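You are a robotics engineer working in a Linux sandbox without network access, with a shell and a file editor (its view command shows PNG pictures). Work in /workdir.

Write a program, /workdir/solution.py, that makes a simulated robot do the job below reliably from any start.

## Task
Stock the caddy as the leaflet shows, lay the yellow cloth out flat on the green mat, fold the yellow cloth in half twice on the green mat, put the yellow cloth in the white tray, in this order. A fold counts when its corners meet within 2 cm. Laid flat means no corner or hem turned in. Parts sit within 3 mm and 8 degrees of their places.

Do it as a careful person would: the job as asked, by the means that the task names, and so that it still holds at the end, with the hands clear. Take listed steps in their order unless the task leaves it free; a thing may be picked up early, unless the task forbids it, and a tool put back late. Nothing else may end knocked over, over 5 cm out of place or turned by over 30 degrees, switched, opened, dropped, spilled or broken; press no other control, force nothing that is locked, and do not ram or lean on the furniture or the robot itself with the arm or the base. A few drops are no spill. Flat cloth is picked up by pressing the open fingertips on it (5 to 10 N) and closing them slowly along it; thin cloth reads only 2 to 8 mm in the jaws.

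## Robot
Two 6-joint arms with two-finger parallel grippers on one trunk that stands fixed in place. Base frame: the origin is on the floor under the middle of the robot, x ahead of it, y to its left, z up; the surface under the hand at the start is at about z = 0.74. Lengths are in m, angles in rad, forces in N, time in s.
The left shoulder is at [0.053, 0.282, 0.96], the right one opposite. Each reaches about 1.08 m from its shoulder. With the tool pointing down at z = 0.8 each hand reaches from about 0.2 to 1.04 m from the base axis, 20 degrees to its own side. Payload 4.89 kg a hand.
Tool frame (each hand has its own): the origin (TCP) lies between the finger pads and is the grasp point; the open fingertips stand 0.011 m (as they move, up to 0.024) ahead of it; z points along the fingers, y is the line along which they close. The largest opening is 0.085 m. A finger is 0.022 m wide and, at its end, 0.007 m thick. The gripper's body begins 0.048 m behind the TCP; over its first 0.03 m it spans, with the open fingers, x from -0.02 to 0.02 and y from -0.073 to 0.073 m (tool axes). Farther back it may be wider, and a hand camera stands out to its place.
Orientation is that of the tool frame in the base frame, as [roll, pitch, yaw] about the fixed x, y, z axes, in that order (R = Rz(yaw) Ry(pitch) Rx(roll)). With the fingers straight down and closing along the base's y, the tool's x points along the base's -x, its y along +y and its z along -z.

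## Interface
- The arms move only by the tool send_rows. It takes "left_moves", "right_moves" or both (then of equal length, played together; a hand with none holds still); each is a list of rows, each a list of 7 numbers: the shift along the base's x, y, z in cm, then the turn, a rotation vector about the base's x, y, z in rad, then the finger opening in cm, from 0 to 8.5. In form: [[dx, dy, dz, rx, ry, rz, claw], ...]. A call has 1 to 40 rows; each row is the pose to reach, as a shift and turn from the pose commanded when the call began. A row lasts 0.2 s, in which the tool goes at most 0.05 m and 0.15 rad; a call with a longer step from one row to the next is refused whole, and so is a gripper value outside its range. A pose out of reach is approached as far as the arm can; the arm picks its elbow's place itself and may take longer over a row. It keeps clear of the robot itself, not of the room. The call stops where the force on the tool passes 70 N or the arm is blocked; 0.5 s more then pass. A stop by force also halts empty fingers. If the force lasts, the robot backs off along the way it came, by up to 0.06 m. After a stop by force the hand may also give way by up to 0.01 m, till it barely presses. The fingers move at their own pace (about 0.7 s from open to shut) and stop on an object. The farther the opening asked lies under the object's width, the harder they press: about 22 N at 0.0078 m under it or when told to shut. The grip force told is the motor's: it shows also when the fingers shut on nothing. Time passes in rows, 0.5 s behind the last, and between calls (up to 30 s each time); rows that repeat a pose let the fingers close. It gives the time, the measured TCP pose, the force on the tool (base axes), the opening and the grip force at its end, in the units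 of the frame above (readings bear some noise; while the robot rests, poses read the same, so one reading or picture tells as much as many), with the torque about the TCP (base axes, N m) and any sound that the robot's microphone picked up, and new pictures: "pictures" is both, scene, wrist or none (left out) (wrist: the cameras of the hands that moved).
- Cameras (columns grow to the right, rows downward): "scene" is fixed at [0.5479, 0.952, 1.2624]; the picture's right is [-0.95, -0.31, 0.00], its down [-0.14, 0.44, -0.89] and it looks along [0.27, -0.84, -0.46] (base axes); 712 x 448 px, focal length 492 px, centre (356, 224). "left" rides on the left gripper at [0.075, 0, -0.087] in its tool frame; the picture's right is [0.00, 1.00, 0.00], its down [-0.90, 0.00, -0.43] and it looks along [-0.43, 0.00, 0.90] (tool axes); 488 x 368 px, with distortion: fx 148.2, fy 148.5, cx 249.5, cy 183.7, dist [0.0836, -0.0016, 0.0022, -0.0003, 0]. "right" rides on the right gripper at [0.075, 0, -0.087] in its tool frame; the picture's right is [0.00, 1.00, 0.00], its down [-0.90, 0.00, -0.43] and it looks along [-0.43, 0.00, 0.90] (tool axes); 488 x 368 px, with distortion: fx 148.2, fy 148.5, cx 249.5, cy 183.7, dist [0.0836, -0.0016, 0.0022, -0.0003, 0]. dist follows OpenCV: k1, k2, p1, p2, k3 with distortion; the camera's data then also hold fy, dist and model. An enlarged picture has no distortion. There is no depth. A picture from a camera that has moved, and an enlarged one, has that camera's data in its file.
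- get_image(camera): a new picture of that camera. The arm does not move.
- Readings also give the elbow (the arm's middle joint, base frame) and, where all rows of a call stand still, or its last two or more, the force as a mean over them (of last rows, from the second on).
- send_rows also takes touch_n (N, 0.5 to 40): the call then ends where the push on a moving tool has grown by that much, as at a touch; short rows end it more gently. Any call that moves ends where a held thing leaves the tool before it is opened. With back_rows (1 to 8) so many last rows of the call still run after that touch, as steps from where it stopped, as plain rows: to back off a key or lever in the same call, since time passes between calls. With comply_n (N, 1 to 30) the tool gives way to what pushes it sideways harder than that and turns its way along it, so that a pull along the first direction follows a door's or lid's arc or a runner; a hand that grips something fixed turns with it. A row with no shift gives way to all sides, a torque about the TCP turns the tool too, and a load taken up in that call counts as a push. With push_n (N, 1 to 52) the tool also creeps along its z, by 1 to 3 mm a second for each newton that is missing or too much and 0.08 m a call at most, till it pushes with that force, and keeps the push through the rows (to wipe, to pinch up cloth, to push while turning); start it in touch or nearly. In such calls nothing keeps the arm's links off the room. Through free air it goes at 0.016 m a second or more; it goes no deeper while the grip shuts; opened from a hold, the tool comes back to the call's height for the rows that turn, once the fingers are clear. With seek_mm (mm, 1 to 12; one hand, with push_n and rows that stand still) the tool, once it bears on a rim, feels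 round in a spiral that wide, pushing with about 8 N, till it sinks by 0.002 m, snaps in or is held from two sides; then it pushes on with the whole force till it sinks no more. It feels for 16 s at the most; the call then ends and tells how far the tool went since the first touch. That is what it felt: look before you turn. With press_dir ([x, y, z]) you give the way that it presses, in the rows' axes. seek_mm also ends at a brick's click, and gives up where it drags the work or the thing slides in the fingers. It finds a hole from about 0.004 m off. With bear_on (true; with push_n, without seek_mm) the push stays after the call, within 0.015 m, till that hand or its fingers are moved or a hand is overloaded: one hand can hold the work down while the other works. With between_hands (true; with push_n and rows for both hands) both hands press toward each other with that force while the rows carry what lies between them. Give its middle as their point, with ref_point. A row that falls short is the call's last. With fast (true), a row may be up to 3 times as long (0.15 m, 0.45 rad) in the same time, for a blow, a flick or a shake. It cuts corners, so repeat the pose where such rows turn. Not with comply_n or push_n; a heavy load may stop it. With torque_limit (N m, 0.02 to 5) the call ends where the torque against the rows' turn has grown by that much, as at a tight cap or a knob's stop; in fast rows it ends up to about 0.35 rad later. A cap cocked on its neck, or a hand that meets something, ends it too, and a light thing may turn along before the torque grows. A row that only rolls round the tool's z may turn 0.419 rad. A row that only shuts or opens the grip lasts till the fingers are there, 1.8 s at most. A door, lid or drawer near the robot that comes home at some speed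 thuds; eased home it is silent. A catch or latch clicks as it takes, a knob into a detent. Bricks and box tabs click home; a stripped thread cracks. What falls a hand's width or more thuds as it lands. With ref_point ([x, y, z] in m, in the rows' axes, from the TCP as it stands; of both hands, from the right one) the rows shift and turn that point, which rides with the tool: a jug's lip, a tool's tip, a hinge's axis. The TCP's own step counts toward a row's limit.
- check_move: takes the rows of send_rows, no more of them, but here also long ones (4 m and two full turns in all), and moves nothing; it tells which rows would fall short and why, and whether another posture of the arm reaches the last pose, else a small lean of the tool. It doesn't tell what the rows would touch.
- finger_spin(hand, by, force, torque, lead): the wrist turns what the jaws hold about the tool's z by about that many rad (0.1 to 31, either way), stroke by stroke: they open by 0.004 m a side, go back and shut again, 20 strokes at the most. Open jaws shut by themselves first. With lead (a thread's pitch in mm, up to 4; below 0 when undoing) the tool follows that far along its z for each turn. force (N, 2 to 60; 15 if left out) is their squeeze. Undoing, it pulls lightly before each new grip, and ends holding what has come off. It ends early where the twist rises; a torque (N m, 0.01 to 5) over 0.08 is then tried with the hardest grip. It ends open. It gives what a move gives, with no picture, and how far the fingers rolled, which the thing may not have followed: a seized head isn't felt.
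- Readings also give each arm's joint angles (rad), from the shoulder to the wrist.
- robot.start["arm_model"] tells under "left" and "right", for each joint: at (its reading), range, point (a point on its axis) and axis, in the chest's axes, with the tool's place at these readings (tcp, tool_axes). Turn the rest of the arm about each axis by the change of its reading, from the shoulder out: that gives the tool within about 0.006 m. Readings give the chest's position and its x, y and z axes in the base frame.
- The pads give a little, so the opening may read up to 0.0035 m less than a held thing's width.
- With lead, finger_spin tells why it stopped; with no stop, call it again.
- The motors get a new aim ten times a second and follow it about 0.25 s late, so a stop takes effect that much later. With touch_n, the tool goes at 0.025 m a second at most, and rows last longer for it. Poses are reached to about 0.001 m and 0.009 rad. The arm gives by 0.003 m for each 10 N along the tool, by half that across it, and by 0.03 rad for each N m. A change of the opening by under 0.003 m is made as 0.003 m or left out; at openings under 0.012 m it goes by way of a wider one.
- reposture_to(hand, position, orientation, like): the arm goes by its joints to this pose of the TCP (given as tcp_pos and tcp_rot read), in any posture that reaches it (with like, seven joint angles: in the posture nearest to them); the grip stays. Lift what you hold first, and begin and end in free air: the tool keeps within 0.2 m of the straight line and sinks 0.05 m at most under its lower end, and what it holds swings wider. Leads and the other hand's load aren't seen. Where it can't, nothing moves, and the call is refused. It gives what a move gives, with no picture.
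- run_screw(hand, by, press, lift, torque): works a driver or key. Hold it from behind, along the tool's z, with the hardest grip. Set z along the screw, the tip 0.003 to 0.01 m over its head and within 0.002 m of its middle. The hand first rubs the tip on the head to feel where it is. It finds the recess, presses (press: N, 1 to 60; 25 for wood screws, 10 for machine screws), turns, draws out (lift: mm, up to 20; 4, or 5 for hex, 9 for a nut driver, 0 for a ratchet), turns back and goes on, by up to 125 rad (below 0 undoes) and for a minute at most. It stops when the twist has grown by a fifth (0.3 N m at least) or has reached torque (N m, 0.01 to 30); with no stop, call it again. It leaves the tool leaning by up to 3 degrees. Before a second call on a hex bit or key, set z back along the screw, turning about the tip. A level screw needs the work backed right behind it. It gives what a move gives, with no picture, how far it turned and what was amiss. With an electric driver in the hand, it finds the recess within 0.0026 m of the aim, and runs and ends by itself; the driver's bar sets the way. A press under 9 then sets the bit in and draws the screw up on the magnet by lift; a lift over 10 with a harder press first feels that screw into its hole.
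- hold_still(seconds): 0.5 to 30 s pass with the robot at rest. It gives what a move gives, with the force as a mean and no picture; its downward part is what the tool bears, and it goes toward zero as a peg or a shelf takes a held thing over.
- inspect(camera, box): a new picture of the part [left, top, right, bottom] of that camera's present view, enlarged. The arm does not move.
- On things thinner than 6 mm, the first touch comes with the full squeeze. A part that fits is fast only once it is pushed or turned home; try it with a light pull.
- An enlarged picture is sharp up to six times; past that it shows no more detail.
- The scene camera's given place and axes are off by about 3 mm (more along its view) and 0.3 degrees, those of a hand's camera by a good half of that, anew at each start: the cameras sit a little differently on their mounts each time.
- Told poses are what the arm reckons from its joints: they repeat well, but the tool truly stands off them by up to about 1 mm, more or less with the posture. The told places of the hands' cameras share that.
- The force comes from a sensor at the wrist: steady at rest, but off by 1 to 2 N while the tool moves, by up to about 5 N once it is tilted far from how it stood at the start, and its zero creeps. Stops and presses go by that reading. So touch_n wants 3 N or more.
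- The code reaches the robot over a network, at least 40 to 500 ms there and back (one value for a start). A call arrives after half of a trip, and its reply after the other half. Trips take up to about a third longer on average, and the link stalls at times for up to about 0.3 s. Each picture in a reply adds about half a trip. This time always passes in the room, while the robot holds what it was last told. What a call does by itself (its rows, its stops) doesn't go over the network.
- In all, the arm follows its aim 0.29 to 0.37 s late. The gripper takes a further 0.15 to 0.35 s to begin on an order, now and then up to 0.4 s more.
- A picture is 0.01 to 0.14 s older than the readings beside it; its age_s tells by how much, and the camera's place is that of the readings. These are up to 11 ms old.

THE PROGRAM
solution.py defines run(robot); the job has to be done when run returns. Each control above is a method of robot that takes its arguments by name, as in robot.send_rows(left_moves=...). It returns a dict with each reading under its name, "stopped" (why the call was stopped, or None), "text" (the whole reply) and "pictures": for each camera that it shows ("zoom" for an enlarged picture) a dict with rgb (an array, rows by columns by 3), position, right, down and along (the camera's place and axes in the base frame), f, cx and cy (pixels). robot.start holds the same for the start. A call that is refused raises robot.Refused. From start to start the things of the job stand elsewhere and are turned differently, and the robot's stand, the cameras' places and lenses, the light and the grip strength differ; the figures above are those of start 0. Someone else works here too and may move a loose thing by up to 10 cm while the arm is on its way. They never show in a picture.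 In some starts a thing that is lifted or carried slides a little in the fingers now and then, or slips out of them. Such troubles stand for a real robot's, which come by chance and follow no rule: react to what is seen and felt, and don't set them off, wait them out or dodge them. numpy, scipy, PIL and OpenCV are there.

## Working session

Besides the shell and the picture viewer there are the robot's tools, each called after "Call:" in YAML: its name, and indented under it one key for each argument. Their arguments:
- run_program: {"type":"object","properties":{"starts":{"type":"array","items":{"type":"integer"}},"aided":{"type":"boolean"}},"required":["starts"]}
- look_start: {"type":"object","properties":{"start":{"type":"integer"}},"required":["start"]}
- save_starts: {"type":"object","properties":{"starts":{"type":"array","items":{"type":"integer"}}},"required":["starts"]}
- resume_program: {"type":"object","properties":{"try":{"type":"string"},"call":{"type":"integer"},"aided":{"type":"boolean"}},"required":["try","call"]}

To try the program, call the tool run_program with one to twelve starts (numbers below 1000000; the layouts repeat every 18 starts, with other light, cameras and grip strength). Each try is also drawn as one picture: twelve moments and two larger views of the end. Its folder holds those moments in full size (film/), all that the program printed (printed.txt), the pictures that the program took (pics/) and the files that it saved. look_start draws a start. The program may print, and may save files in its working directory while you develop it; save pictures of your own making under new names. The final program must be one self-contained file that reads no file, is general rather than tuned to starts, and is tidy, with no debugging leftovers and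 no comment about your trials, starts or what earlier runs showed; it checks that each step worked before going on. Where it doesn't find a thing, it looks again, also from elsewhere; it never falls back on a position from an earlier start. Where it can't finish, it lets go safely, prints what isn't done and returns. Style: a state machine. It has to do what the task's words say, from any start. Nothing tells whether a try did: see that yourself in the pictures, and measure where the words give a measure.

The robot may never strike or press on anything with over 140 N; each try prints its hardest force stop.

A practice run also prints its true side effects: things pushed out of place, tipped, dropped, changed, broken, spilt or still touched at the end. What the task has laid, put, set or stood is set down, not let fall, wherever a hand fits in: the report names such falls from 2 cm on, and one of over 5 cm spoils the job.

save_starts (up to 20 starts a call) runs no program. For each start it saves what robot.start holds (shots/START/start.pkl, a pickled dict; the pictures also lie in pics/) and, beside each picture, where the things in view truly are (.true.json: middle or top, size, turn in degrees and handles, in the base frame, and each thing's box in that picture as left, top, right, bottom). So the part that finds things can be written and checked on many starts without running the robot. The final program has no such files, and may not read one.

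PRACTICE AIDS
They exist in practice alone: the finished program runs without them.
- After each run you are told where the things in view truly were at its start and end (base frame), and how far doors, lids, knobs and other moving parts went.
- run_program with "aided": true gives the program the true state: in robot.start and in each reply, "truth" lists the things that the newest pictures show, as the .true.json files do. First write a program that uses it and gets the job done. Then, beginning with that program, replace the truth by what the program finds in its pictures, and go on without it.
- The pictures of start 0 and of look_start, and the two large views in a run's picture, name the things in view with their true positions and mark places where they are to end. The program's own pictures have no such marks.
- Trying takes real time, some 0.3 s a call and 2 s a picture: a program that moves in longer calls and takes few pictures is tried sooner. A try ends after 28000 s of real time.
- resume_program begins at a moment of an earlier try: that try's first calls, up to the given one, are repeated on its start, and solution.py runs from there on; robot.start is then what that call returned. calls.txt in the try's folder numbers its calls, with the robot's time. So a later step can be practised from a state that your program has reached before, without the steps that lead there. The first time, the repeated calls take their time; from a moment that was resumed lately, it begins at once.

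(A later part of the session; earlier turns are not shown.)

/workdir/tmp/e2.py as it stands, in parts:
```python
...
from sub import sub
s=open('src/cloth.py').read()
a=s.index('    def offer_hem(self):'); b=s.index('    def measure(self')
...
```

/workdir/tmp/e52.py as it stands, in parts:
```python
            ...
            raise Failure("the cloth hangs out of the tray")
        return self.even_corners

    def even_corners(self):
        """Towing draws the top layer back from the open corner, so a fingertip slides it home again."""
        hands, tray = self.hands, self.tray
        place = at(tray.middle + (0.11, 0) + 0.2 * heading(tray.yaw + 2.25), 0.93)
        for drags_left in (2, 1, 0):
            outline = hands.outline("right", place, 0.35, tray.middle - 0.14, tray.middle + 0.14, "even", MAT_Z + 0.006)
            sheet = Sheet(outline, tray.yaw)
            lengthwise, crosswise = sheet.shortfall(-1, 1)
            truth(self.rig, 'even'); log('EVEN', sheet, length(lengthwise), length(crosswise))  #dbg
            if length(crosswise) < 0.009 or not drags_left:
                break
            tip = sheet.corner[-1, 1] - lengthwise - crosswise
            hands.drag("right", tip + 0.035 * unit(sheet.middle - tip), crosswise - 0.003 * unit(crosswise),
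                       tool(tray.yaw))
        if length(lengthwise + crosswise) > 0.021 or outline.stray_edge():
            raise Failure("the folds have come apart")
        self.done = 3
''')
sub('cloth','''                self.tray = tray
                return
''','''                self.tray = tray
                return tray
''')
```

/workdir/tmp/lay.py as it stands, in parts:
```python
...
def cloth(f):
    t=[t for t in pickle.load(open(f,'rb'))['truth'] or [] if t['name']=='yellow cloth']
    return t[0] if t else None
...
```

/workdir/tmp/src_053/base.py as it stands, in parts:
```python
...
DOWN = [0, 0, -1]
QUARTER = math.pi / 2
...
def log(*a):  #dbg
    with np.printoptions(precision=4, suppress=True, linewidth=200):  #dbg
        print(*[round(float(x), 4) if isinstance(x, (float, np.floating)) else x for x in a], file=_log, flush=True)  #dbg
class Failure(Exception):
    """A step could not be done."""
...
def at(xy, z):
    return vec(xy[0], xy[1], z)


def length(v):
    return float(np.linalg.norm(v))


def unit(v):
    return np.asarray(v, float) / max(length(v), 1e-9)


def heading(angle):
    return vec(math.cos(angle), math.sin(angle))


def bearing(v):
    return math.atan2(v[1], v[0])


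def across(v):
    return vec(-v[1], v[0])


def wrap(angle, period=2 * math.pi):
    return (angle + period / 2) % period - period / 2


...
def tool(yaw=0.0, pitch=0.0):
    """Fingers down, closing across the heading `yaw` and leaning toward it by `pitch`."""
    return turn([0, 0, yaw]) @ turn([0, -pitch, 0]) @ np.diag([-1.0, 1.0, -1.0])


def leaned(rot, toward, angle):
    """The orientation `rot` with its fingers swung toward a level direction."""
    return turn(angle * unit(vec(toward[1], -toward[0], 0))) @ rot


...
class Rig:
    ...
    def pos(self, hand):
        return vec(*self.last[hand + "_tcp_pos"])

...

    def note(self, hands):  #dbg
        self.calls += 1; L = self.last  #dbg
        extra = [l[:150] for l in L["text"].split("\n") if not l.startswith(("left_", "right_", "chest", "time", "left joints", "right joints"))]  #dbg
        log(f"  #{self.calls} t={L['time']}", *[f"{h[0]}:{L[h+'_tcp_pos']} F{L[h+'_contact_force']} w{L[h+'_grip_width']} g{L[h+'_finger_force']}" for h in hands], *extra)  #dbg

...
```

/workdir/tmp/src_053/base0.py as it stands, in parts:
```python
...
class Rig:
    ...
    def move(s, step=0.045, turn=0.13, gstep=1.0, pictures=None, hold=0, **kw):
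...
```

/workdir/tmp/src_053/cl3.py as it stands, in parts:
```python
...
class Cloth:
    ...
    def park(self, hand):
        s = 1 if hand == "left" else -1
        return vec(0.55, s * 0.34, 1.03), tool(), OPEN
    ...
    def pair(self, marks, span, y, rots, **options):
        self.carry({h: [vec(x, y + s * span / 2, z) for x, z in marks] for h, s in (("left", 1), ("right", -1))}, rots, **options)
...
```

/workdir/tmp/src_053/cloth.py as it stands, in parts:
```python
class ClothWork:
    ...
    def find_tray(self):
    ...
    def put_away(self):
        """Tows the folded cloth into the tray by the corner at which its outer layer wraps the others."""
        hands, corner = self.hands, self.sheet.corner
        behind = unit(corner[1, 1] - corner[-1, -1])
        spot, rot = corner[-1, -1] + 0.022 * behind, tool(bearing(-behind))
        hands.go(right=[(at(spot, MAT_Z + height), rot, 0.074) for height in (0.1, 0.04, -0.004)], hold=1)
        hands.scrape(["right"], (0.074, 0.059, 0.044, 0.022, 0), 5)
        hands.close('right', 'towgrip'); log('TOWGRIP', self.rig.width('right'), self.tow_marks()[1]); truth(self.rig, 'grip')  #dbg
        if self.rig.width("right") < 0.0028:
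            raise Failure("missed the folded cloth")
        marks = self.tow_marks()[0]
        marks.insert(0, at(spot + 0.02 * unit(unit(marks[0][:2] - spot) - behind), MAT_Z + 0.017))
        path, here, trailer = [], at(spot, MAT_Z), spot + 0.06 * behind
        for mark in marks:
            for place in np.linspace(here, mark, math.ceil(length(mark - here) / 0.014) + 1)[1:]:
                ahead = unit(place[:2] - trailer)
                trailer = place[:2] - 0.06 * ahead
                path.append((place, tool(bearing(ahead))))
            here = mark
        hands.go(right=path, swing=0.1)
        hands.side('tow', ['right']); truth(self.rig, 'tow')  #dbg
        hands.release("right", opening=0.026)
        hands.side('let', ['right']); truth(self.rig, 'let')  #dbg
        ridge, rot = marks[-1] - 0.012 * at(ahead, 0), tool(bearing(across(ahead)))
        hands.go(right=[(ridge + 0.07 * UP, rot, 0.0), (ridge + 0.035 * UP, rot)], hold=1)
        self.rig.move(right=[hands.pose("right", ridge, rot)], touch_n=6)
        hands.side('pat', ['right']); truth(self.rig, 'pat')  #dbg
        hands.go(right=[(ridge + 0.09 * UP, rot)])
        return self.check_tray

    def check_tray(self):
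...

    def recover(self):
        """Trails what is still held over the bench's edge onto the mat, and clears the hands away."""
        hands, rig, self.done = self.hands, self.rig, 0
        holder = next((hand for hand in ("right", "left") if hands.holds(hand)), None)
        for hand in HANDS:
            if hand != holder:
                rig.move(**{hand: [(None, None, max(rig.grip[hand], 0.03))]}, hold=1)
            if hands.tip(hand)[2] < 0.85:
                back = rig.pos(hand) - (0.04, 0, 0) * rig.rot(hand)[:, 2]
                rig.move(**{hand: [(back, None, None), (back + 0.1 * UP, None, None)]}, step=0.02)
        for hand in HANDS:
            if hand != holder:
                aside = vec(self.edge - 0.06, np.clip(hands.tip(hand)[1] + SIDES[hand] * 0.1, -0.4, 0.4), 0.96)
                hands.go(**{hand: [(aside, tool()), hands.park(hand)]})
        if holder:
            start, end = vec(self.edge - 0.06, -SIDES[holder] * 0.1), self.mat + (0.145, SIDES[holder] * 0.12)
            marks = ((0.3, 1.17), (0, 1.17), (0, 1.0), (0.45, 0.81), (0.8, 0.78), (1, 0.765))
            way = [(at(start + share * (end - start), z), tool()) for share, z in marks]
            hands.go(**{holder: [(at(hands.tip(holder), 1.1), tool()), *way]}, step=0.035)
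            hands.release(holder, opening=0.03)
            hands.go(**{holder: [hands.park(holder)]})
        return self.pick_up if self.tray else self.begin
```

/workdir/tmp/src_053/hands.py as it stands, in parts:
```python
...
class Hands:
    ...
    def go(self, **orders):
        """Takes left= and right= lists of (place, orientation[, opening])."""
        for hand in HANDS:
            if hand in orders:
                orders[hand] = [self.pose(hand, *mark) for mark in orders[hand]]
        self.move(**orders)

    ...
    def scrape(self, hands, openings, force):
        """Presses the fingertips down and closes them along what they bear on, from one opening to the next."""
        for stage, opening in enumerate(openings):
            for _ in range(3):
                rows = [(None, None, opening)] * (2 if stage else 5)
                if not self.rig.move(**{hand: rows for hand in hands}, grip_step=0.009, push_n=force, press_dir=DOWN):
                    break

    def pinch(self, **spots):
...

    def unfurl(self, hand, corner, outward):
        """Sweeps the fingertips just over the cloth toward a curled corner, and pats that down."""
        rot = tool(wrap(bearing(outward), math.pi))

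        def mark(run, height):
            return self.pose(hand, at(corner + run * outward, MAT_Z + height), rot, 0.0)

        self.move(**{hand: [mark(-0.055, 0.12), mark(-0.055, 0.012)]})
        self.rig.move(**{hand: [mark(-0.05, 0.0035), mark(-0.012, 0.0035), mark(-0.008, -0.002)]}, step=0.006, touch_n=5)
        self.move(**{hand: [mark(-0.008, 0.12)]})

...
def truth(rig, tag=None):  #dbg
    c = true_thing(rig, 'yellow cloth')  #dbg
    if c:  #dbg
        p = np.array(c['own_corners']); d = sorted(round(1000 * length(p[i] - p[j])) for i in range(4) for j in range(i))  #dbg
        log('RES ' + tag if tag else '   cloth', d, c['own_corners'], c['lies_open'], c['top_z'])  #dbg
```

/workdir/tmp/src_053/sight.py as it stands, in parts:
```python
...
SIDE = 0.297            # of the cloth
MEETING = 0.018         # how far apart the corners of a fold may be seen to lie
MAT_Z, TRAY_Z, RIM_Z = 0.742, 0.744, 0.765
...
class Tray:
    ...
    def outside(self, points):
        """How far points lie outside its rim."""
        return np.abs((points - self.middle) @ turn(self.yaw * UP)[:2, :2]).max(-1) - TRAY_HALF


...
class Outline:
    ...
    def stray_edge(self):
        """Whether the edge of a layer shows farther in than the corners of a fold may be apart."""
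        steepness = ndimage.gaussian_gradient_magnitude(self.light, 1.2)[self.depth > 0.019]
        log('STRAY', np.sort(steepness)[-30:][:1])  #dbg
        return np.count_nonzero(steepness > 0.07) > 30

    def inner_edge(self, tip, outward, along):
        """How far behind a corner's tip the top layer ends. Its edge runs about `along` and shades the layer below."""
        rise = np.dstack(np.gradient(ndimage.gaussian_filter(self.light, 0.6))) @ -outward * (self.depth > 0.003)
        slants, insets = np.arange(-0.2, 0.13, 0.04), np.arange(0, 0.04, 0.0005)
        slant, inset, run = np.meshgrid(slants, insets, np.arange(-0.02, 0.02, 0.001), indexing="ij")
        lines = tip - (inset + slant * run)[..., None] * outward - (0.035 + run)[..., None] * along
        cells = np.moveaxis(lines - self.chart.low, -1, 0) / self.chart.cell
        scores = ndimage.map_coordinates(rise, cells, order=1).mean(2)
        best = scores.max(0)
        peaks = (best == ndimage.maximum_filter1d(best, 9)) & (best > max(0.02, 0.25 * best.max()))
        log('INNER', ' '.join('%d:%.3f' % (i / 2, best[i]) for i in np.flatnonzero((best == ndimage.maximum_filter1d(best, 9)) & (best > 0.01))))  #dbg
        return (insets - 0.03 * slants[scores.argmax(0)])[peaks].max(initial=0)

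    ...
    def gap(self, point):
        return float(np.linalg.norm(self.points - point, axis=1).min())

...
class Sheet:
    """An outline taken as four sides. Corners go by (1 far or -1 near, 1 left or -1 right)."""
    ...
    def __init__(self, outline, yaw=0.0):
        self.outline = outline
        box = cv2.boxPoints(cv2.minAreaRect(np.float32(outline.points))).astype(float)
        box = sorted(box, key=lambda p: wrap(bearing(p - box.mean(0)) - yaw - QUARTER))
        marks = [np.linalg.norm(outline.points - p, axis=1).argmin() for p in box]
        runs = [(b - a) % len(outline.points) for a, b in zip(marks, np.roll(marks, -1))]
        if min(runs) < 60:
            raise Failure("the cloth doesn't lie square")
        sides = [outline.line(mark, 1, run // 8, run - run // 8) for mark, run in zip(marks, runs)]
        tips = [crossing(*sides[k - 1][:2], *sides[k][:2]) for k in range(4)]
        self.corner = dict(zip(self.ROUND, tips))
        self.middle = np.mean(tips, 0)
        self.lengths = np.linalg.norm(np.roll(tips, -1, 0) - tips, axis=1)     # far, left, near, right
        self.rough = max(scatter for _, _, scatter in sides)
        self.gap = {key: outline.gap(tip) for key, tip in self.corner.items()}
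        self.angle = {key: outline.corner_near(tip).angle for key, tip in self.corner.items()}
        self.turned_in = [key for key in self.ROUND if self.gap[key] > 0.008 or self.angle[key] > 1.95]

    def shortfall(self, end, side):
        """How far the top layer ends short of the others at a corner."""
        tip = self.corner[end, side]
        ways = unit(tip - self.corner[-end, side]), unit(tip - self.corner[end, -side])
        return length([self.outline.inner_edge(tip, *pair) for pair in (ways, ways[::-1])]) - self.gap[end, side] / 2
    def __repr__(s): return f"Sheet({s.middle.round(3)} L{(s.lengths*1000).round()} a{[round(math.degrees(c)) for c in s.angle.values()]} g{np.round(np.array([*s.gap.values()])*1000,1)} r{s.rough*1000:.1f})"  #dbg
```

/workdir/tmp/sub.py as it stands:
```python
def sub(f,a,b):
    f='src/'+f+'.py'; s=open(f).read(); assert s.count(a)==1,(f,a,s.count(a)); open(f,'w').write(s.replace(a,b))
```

```bash
cd /workdir; python3 - <<'E'
import sys; sys.path.insert(0,'tmp')
from sub import sub
sub('sight',"MEETING = 0.018 ","MEETING = 0.019 ")
sub('sight',"(best > max(0.02, 0.25 * best.max()))","(best > np.maximum(0.012 + 0.8 * insets, 0.25 * best.max()))")
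sub('sight',"if self.gap[key] > 0.008 or self.angle[key] > 1.95]","if self.gap[key] > 0.014 or self.angle[key] > 1.95]")
sub('sight','''    def shortfall(self, end, side):
        """How far the top layer ends short of the others at a corner."""
        tip = self.corner[end, side]
        ways = unit(tip - self.corner[-end, side]), unit(tip - self.corner[end, -side])
        return length([self.outline.inner_edge(tip, *pair) for pair in (ways, ways[::-1])]) - self.gap[end, side] / 2
''','''    def insets(self, end, side):
        """The steps along the two sides from the top layer's corner to that of the others, the longer one first."""
        tip = self.corner[end, side]
        ways = unit(tip - self.corner[-end, side]), unit(tip - self.corner[end, -side])
        steps = [self.outline.inner_edge(tip, *pair) * pair[0] for pair in (ways, ways[::-1])]
        return sorted(steps, key=length, reverse=True)

    def shortfall(self, end, side):
        """How far the top layer ends short of the others at a corner."""
        return length(sum(self.insets(end, side))) - self.gap[end, side] / 2
''')
sub('hands','''    def unfurl(self''','''    def ease(self, hand, rim, inset):
        """Draws a top layer in the tray that ends `inset` short of `rim`, while one finger holds those under it."""
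        way, opening = unit(inset), length(inset) + 0.011
        spot = rim - (0.0075 + opening / 2) * way
        rot = leaned(tool(wrap(bearing(way) - QUARTER, math.pi)), -way, 0.07)
        self.go(**{hand: [(at(spot, TRAY_Z + height), rot, opening) for height in (0.07, 0.035, 0.015)]}, hold=1)
        self.scrape([hand], [opening], 5)
        self.rig.move(**{hand: [(None, None, 0.013)] * 3}, grip_step=0.004, push_n=5, press_dir=DOWN)
        self.rig.insist(**{hand: [(at(self.rig.pos(hand), RIM_Z + 0.07), None, None)]})

    def unfurl(self''')
sub('hands','''            for _ in range(3):
                rows = [(None, None, opening)] * (2 if stage else 5)
                if not self.rig.move(**{hand: rows for hand in hands}, grip_step=0.009, push_n=force, press_dir=DOWN):
                    break
''','''            rows = [(None, None, opening)] * (2 if stage else 5)
            self.rig.insist(**{hand: rows for hand in hands}, grip_step=0.009, push_n=force, press_dir=DOWN)
''')
sub('base','''    def note(self, hands):  #dbg''','''    def insist(self, **orders):
        """A move that is taken up again where it is stopped, as it is when cloth slides from the fingers."""
        for _ in range(3):
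            if not self.move(**orders):
                break

    def note(self, hands):  #dbg''')
s=open('src/cloth.py').read()
a=s.index("        return self.check_tray\n"); b=s.index("    def recover(self):")
s=s[:a]+'''        return self.even_corners

    def even_corners(self):
        """Towing draws the top layer back from the open corner. That shows from the side, and is eased out again."""
        hands, tray = self.hands, self.find_tray()
        aside = at(tray.middle + (0.11, 0) + 0.2 * heading(max(tray.yaw, 0.1) + 2.25), 0.93)
        for strokes_left in (4, 3, 2, 1, 0):
            outline = hands.outline("right", aside, 0.35, tray.middle - 0.14, tray.middle + 0.14, "even", TRAY_Z + 0.004)
            sheet = Sheet(outline, tray.yaw)
            tip, shortfall, (inset, sideways) = sheet.corner[-1, 1], sheet.shortfall(-1, 1), sheet.insets(-1, 1)
            truth(self.rig, 'even'); log('EVEN', sheet, shortfall)  #dbg
            if not (strokes_left and 0.0135 < shortfall < 0.03 and length(inset) > 0.011 and tray.outside(tip) < -0.014):
                break
            inward = across(unit(inset)) * np.sign(across(inset) @ (sheet.middle - tip))
            hands.ease("right", tip - sideways + 0.014 * inward, inset)
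        if shortfall > MEETING:
            raise Failure("the corners have come apart")
        return self.check_tray

    def check_tray(self):
        """The cloth has to lie inside the rim, and still folded."""
        hands, middle = self.hands, self.tray.middle
        outline = hands.outline("right", at(middle - (0.09, 0), 0.95), 0.35, middle - 0.16, middle + 0.16, "tray", RIM_Z)
        truth(self.rig, 'tray'); log('INTRAY', self.tray.outside(outline.points).max())  #dbg
        if self.tray.outside(outline.points).max() > 0.004:
            raise Failure("the cloth hangs out of the tray")
        if outline.stray_edge():
            raise Failure("the folds have come apart")
        self.done = 3
        hands.go(right=[hands.park("right")])
        return None

'''+s[b:]
open('src/cloth.py','w').write(s)
E
cat src/colour.py src/items.py
```

```text
# ---------------------------------------------------------------- colours

class Palette:
    """Sorts a camera's pixels by their tint against the bare bench. Gloss may wash a tint out."""

    # log red/green, log blue/green, log brightness; palest part of the tint; spread of the hue, of the brightness
    TINTS = {
        "bench": (0.0, 0.01, -0.2, 1, 0.06, 0.35), "floor": (-0.08, 0.12, -0.7, 0.3, 0.07, 0.3),
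        "white": (-0.05, 0.1, 0.27, 0.8, 0.05, 0.1), "black": (-0.01, 0.03, -1.8, 1, 0.13, 0.45),
        "mat": (-0.47, -0.06, -0.45, 0.6, 0.045, 0.35), "green": (-0.62, -0.36, -0.75, 0.38, 0.055, 0.45),
        "orange": (0.65, -0.6, -0.6, 0.5, 0.09, 0.5), "red": (0.92, -0.05, -0.85, 0.5, 0.07, 0.5),
        "blue": (-0.52, 0.66, -0.75, 0.45, 0.09, 0.5), "yellow": (0.07, -0.82, -0.4, 0.4, 0.07, 0.5),
        "pink": (0.38, 0.18, -0.45, 0.6, 0.06, 0.4), "purple": (0.35, 0.68, -0.8, 0.4, 0.06, 0.45),
    }

    def __init__(self):
        self.bench = None

    def learn(self, view, side):
        """Takes the bench's colour from the front of it, on one side of the mat."""
        ys = sorted((0.23 * side, 0.55 * side))
        pixels = Chart(view, (0.66, ys[0]), (0.86, ys[1]), TABLE_Z, 0.003).rgb.reshape(-1, 3)
        pale = pixels.min(1) > np.maximum(0.5 * pixels.max(1), 45)
        self.bench = np.median(pixels[pale], 0).astype(np.float32)
        log('PALETTE', side, self.bench, pale.mean())  #dbg

    def tint(self, rgb):
        shade = np.log((rgb.astype(np.float32) + 8) / (self.bench + 8))
        return np.stack([shade[..., 0] - shade[..., 1], shade[..., 2] - shade[..., 1], shade.mean(-1)], -1)

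    def shares(self, rgb):
        """For each colour, how likely each pixel is to be of it."""
        red, blue, light = cv2.split(self.tint(rgb))
        odds = {}
        for name, (r, b, level, palest, hue_spread, spread) in self.TINTS.items():
            part = np.clip((red * r + blue * b) / (r * r + b * b), palest, 1.1)
            miss = ((red - part * r) ** 2 + (blue - part * b) ** 2) / hue_spread ** 2 + ((light - level) / spread) ** 2
            odds[name] = np.exp(-0.5 * miss)
        total = sum(odds.values()) + 1e-6
        return {name: value / total for name, value in odds.items()}


# ---------------------------------------------------------------- the things to stock

CIRCLE = np.array([heading(a) for a in np.arange(24) * math.pi / 12])
PACK = np.array([(3.5, 1), (-3.5, 1), (-3.5, -1), (3.5, -1)])
CADDY_Z, POCKET_Z = 0.768, 0.748
CADDY_HALF = vec(0.065, 0.1225)


class Item:
    """One thing of the set. Its shape is a stack of bands, (colours, height, radius, height, radius, ...) in mm.

    A band with the colour "any" may look like anything, as labels and shaded white do.
    Its pose is the middle of its foot and a frame whose z runs from there to its head.
    """

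    def __init__(self, name, colour, pocket, grip, width, bands, section=CIRCLE):
        self.name, self.colour, self.section = name, colour, section
        self.pocket, self.grip, self.width = vec(*pocket) / 1000, grip / 1000, width / 1000
        self.bands = [(band[0].split(), vec(*band[1:]).reshape(-1, 2) / 1000) for band in bands]
        self.profile = np.vstack([profile for _, profile in self.bands])
        self.height, self.radius = self.profile.max(0)
        self.waist = 0.4 * self.height
        self.round = section is CIRCLE
        self.play = 0.018 if self.round else 0.01       # how far the jaws open to leave it in its pocket
        self.tall = self.height - self.grip > 0.065     # its head has to pass beside the palm
        self.foot, self.frame = None, np.eye(3)
        self.stocked = self.doubtful = False
        self.decoys = []

    @property
    def yaw(self):
        return bearing(self.frame[:, 0])

    @property
    def upright(self):
        return self.frame[2, 2] > 0.98

    @property
    def middle(self):
        return self.foot + self.waist * self.frame[:, 2]

    def rings(self, profile, foot, frame):
        heights = np.repeat(profile[:, :1], len(self.section), 0)
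        return foot + np.hstack([np.kron(profile[:, 1:], self.section), heights]) @ frame.T

    def points(self):
        return self.rings(self.profile, self.foot, self.frame)

    def posts(self):
        """Upright cylinders (x, y, radius, top) that enclose it."""
        levels = np.linspace(0.01, self.height, 12 if self.round else 5)
        radii = np.interp(levels - 0.003, *self.profile.T).clip(0.007) + (0 if self.round else 0.0015)
        bulge = length(self.frame[:2, 2])
        return [(x, y, r, z + bulge * r) for level, r in zip(levels, radii)
                for aside in ([0] if self.round else np.linspace(-0.029, 0.029, 7))
                for x, y, z in [self.foot + self.frame @ (aside, 0, level)]]

    def closing(self):
        """A level direction square to its axis along which the jaws can close on it."""
        return unit(across(self.frame[:, 2]) if self.round else self.frame[:2, self.thin_side()])

    def thin_side(self):
        return int(abs(self.frame[2, 1]) < 0.6)

    def widths(self, level, reach):
        """Its widths along that direction, within `reach` of a level over its foot."""
        radii = np.interp(level + np.linspace(-reach, reach, 13), *self.profile.T)
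        return 2 * radii * (1 if self.round else self.section[0, self.thin_side()])

    def holds(self):
        """The levels at which it is even enough to be gripped."""
        levels = [self.waist, *np.linspace(0.002, self.height - 0.002, 8)]
        return [level for level in levels if np.ptp(self.widths(level, 0.011)) < 0.005 < self.widths(level, 0.011).min() / 2]

    def votes(self, views, points, probes):
        """For a grid of points, the share of the probes around each that have its colour in the views."""
        layers = [np.dstack([view.shares[self.colour], view.clear]) for view in views]
        hits, seen = sum(view.sample(points + probe, layer)
                         for view, layer in zip(views, layers) for probe in probes).transpose(2, 0, 1)
        return cv2.GaussianBlur(hits / np.maximum(seen, 1.8 * len(probes)), (0, 0), 1)

    def search(self, views, others, fallen_near):
        """Stands it where the bench looks most like it in all the views; gives how well it shows there."""
        points = plan_grid((0.54, -0.3), (1.12, 0.74), TABLE_Z, 0.004)
        score = self.votes(views, points, [at(0.65 * r * offset, z) for colours, profile in self.bands
                                           if colours == [self.colour] for offset in CIRCLE[::8]
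                                           for z, r in (profile[0] * 0.7 + profile[1] * 0.3, profile[-1])])
        if fallen_near is not None:
            for level in (0, CADDY_Z - TABLE_Z):
                lump = [at(0.3 * self.width * offset, level + 0.6 * self.width) for offset in CIRCLE[::4]]
                score = np.maximum(score, self.votes(views, points, lump))
            score *= 1 - 0.5 * np.linalg.norm(points - fallen_near, axis=-1)
        for decoy in self.decoys:
            score[np.linalg.norm(points[..., :2] - decoy, axis=-1) < 0.05] *= 0.6
        for other in others:
            score[np.linalg.norm((points - other.middle)[..., :2], axis=-1) < other.radius + self.radius + 0.004] = 0
        self.foot, self.frame = points[np.unravel_index(score.argmax(), score.shape)], np.eye(3)
        self.fit(*views)
        return max(float(score.max()), self.share(*views))

    def match(self, view, foot, frame):
        """Draws it into a view; gives a score, and the agreeing and the whole area of its telling parts."""
        level = (view.position - foot) @ frame[:, 2]
        bands = sorted(self.bands, key=lambda band: -abs(band[1][[0, -1], 0].mean() - level))
        uv = [view.pixels(self.rings(profile, foot, frame)) for _, profile in bands]
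        size = vec(*view.rgb.shape[1::-1])
        low = np.clip(np.floor(np.vstack(uv).min(0)) - 2, 0, size - 2).astype(int)
        high = np.clip(np.ceil(np.vstack(uv).max(0)) + 3, low + 1, size).astype(int)
        window = np.s_[low[1]:high[1], low[0]:high[0]]
        agree, telling = np.zeros((2, *(high - low)[::-1]), np.float32)
        for (colours, _), points in zip(bands, uv):
            fine = np.zeros(3 * (high - low)[::-1], np.uint8)
            cv2.fillConvexPoly(fine, cv2.convexHull(np.int32(((points - low) * 3 + 1) * 16)), 255, shift=4)
            band = cv2.resize(fine, tuple(high - low), interpolation=cv2.INTER_AREA) / np.float32(255)
            agree += band * (sum(view.shares[c][window] for c in colours if c != "any") - agree)
            telling += band * (("any" not in colours) - telling)
        hits, area = float((agree * telling).sum()), float((view.clear[window] * telling).sum())
        return (float(agree.sum()) + hits - area) / 2, hits, area

    def refine(self, views, middle, frame, freedoms, effort):
        """The best score near a pose, with its middle and frame; `freedoms` picks among three shifts and turns."""
        def pose(values):
            step = np.zeros(6)
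            step[freedoms] = values
            return middle + step[:3] / 1000, turn(step[3:] / 30) @ frame

        def misfit(values):
            place, axes = pose(values)
            return -sum(self.match(view, place - self.waist * axes[:, 2], axes)[0] for view in views)

        simplex = np.vstack([np.zeros(len(freedoms)), 4 * np.eye(len(freedoms))])
        best = optimize.minimize(misfit, simplex[0], method="Nelder-Mead",
                                 options=dict(initial_simplex=simplex, xatol=0.05, fatol=np.inf, maxfev=effort))
        return -best.fun, *pose(best.x)

    def share(self, *views):
        """How much of it has its colours in the views."""
        _, hits, area = np.sum([self.match(view, self.foot, self.frame) for view in views], 0)
        return (hits + 20) / (area + 20)

    def fit(self, *views):
        """Refines its place and its yaw; gives how far that moved it."""
        before = self.middle
        if self.upright and not self.round:
            self.frame = max((turn(angle * UP) @ self.frame for angle in np.arange(0, math.pi, 0.13)),
                             key=lambda frame: sum(self.match(view, self.foot, frame)[0] for view in views))
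        freedoms = [0, 1] if self.round and self.upright else [0, 1, 5]
        _, middle, self.frame = self.refine(views, before, self.frame, freedoms, 150)
        self.foot = middle - self.waist * self.frame[:, 2]
        return length(middle - before)

    def fit_fallen(self, views):
        """Finds its whole pose from close views, whether it stands, lies or is on its head."""
        grids = [plan_grid(self.middle[:2] - 0.08, self.middle[:2] + 0.08, z, 0.003) for z in np.arange(0.745, 0.83, 0.006)]
        votes = np.array([self.votes(views, grid, np.zeros((1, 3))) for grid in grids])
        weights = np.maximum(votes - 0.85 * votes.max(), 0) + 1e-12
        lump = np.tensordot(weights, np.array(grids), 3) / weights.sum()
        lying = [turn(QUARTER * vec(0, 1, 0)) @ turn(roll * UP) for roll in ([0] if self.round else [0, QUARTER])]
        frames = [turn(yaw * UP) @ frame for frame in lying for yaw in np.arange(12) * math.pi / 6]
        frames += [turn(yaw * UP) @ np.diag([1.0, way, way]) for way in (1, -1)
                   for yaw in np.arange(1 if self.round else 6) * math.pi / 6]
        rough = sorted((self.refine(views, lump, frame, [0, 1, 2], 30) for frame in frames), key=lambda pose: -pose[0])
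        poses = [self.refine(views, middle, frame, list(range(6)), 250) for _, middle, frame in rough[:4]]
        _, middle, frame = max(poses, key=lambda pose: pose[0])
        poses = [self.refine(views, *pose, list(range(6)), 250) for pose in ((middle, frame), self.reversed(middle, frame))]
        log('  fallen', [round(p[0]) for p in rough[:6]], [round(p[0]) for p in poses], self.print_level(views, *poses[0][1:]) if not self.round else '')  #dbg
        _, middle, self.frame = max(poses, key=lambda pose: pose[0] if self.round else self.print_level(views, *pose[1:]))
        self.foot = middle - self.waist * self.frame[:, 2]

    def reversed(self, middle, frame):
        """The pose with head and foot exchanged."""
        return middle + (self.height - 2 * self.waist) * frame[:, 2], frame * (1, -1, -1)

    def print_level(self, views, middle, frame):
        """How high the print lies on the pack's faces; its large lettering is at the head."""
        x, z = np.meshgrid(np.linspace(-0.029, 0.029, 80), np.linspace(0.005, self.height - 0.005, 80))
        ink = np.zeros(x.shape)
        for view in views:
            facing = unit(view.position - middle) @ frame[:, 1]
            face = np.dstack([x, np.full(x.shape, math.copysign(self.radius, facing)), z - self.waist])
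            light = view.sample(middle + face @ frame.T)[..., :2].mean(-1)
            ink += facing ** 2 * np.maximum(0.9 - light / (np.percentile(light, 75) + 1), 0)
        return float((ink * z).sum() / (ink.sum() + 1e-9))


def cleaning_set():
    """The set in the leaflet's order; pockets are given from the caddy's middle, with x ahead."""
    def dropper(name, colour, y):
        return Item(name, colour, (32.1, y), 32, 32, [
            (colour, 0, 16, 14, 16), (colour + " any", 14, 16, 37, 16), (colour, 37, 16, 49, 16, 60, 8),
            (colour, 61, 9.5, 75, 9.5), (colour, 75, 4.5, 90, 1.8)])

    return [
        Item("air blower", "orange", (32.1, 84.4), 37, 52, [
            ("black", 0, 17, 20, 17), ("orange", 20, 17, 32, 23.5, 48, 26, 64, 23, 78, 14.5, 86, 6),
            ("black", 86, 6, 125, 2)]),
        dropper("acetone dropper", "red", 14.6),
        dropper("alcohol dropper", "blue", -42.1),
        Item("swab tube", "green", (32.1, -95.8), 40, 25, [
            ("green", 0, 12.5, 38, 12.5), ("green any", 38, 12.5, 58, 12.5), ("green", 58, 12.5, 80, 12.5),
            ("white any", 80, 13.5, 95, 13.5)]),
        Item("inspection loupe", "black", (-32.1, 91.3), 30, 32.5, [
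            ("black", 0, 20, 26, 20, 29, 16.3), ("black", 29, 16.3, 46, 16.3), ("any", 46, 12, 46, 12)]),
        Item("lens tissue pack", "yellow", (-32.1, 17.6), 34, 20, [("yellow", 0, 10, 62, 10)], PACK),
        Item("finger cot tub", "pink", (-32.1, -52.1), 30, 32, [
            ("pink", 0, 15, 40, 15), ("pink", 40, 16, 50, 16), ("white any", 50, 12, 50, 12)]),
        Item("lens brush", "purple", (-32.1, -99.8), 29, 21, [
            ("purple", 0, 9, 3, 10.5, 25, 10.5, 53, 8), ("any", 53, 7.7, 66, 7.7),
            ("black", 66, 7.7, 82, 10, 90, 6)]),
    ]


class Caddy:
    """Found by the coloured rings round its pockets."""

    def __init__(self, items, palette):
        self.items, self.palette = items, palette
        self.middle, self.yaw = None, 0.0

    def pocket(self, item):
        return at(self.middle, CADDY_Z) + turn(self.yaw * UP) @ at(item.pocket, 0)

    def seat(self, item):
        return at(self.pocket(item), POCKET_Z)

    def enter(self, item):
        """Notes that the item sits in its pocket."""
        item.foot, item.frame, item.stocked = self.seat(item), turn((self.yaw + QUARTER) * UP), True

    def corners(self, margin):
        return box_points(self.middle - CADDY_HALF - margin, self.middle + CADDY_HALF + margin, CADDY_Z)

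    def covers(self, points, margin):
        local = (points[..., :2] - self.middle) @ turn(self.yaw * UP)[:2, :2]
        return (abs(local) < CADDY_HALF + margin).all(-1)

    def responses(self, chart, items):
        """For each item, how much each place of the chart looks like the middle of its ring."""
        tint = self.palette.tint(chart.rgb)
        reach = int(0.05 / chart.cell)
        x, y = np.mgrid[-reach:reach + 1, -reach:reach + 1] * chart.cell
        for item in items:
            outside = np.hypot(x, y) - item.bands[0][1][:2, 1].max()
            if not item.round:
                cos, sin = heading(self.yaw)
                outside = np.maximum(abs(x * cos + y * sin) - 0.01, abs(y * cos - x * sin) - 0.035)
            ring, beside = (np.exp(-0.5 * ((outside - gap) / 0.0006) ** 2) for gap in (0.0041, 0.0068))
            inside = np.exp(-0.5 * ((outside - 0.0018) / 0.0004) ** 2)
            kernel = ring / ring.sum() - 0.5 * (beside / beside.sum() + inside / inside.sum())
            colour, white = (vec(*Palette.TINTS[name][:3]) * (1, 1, 0.5) for name in (item.colour, "white"))
            nearness = -np.linalg.norm(tint * (1, 1, 0.5) - colour, axis=-1) / length(white - colour)
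            yield item, cv2.filter2D(np.float32(nearness), -1, np.float32(kernel))

    def search(self, view):
        chart = Chart(view, (0.62, -0.02), (1.14, 0.7), CADDY_Z, 0.0015)
        maps = [(item, cv2.dilate(response, np.ones((3, 3)))) for item, response in self.responses(chart, self.items)]
        best = 0
        for yaw in np.arange(-0.6, 0.6, 0.025):
            shifts = [np.rint((turn(yaw * UP)[:2, :2] @ item.pocket) / chart.cell).astype(int) for item, _ in maps]
            total = sum(np.roll(response, -shift, (0, 1)) for (_, response), shift in zip(maps, shifts))
            if total.max() > best:
                best, self.yaw = total.max(), yaw
                self.middle = chart.points[np.unravel_index(total.argmax(), total.shape)][:2]

    def rings(self, view):
        """The middles of the empty pockets' rings that show clearly near where they are expected."""
        chart = Chart(view, self.middle - CADDY_HALF - 0.03, self.middle + CADDY_HALF + 0.03, CADDY_Z, 0.0005)
        found = {}
        for item, response in self.responses(chart, [item for item in self.items if not item.stocked]):
            response[np.linalg.norm(chart.points - self.pocket(item), axis=-1) > 0.007] = 0
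            peak = np.maximum(response - 0.7 * response.max(), 0)
            log('   ring', item.colour, response.max()) if LOUD else 0  #dbg
            if response.max() > 0.24:
                found[item] = np.tensordot(peak, chart.points, 2) / peak.sum()
        return found

    def settle(self, rings):
        """Moves the caddy's pose onto measured rings."""
        seen, drawn = np.array([p[:2] for p in rings.values()]), np.array([item.pocket for item in rings])
        if len(rings) > 2:
            a, b = drawn - drawn.mean(0), seen - seen.mean(0)
            self.yaw = math.atan2(np.sum(a[:, 0] * b[:, 1] - a[:, 1] * b[:, 0]), np.sum(a * b))
        self.middle = seen.mean(0) - turn(self.yaw * UP)[:2, :2] @ drawn.mean(0)
LOUD = False  #dbg
```

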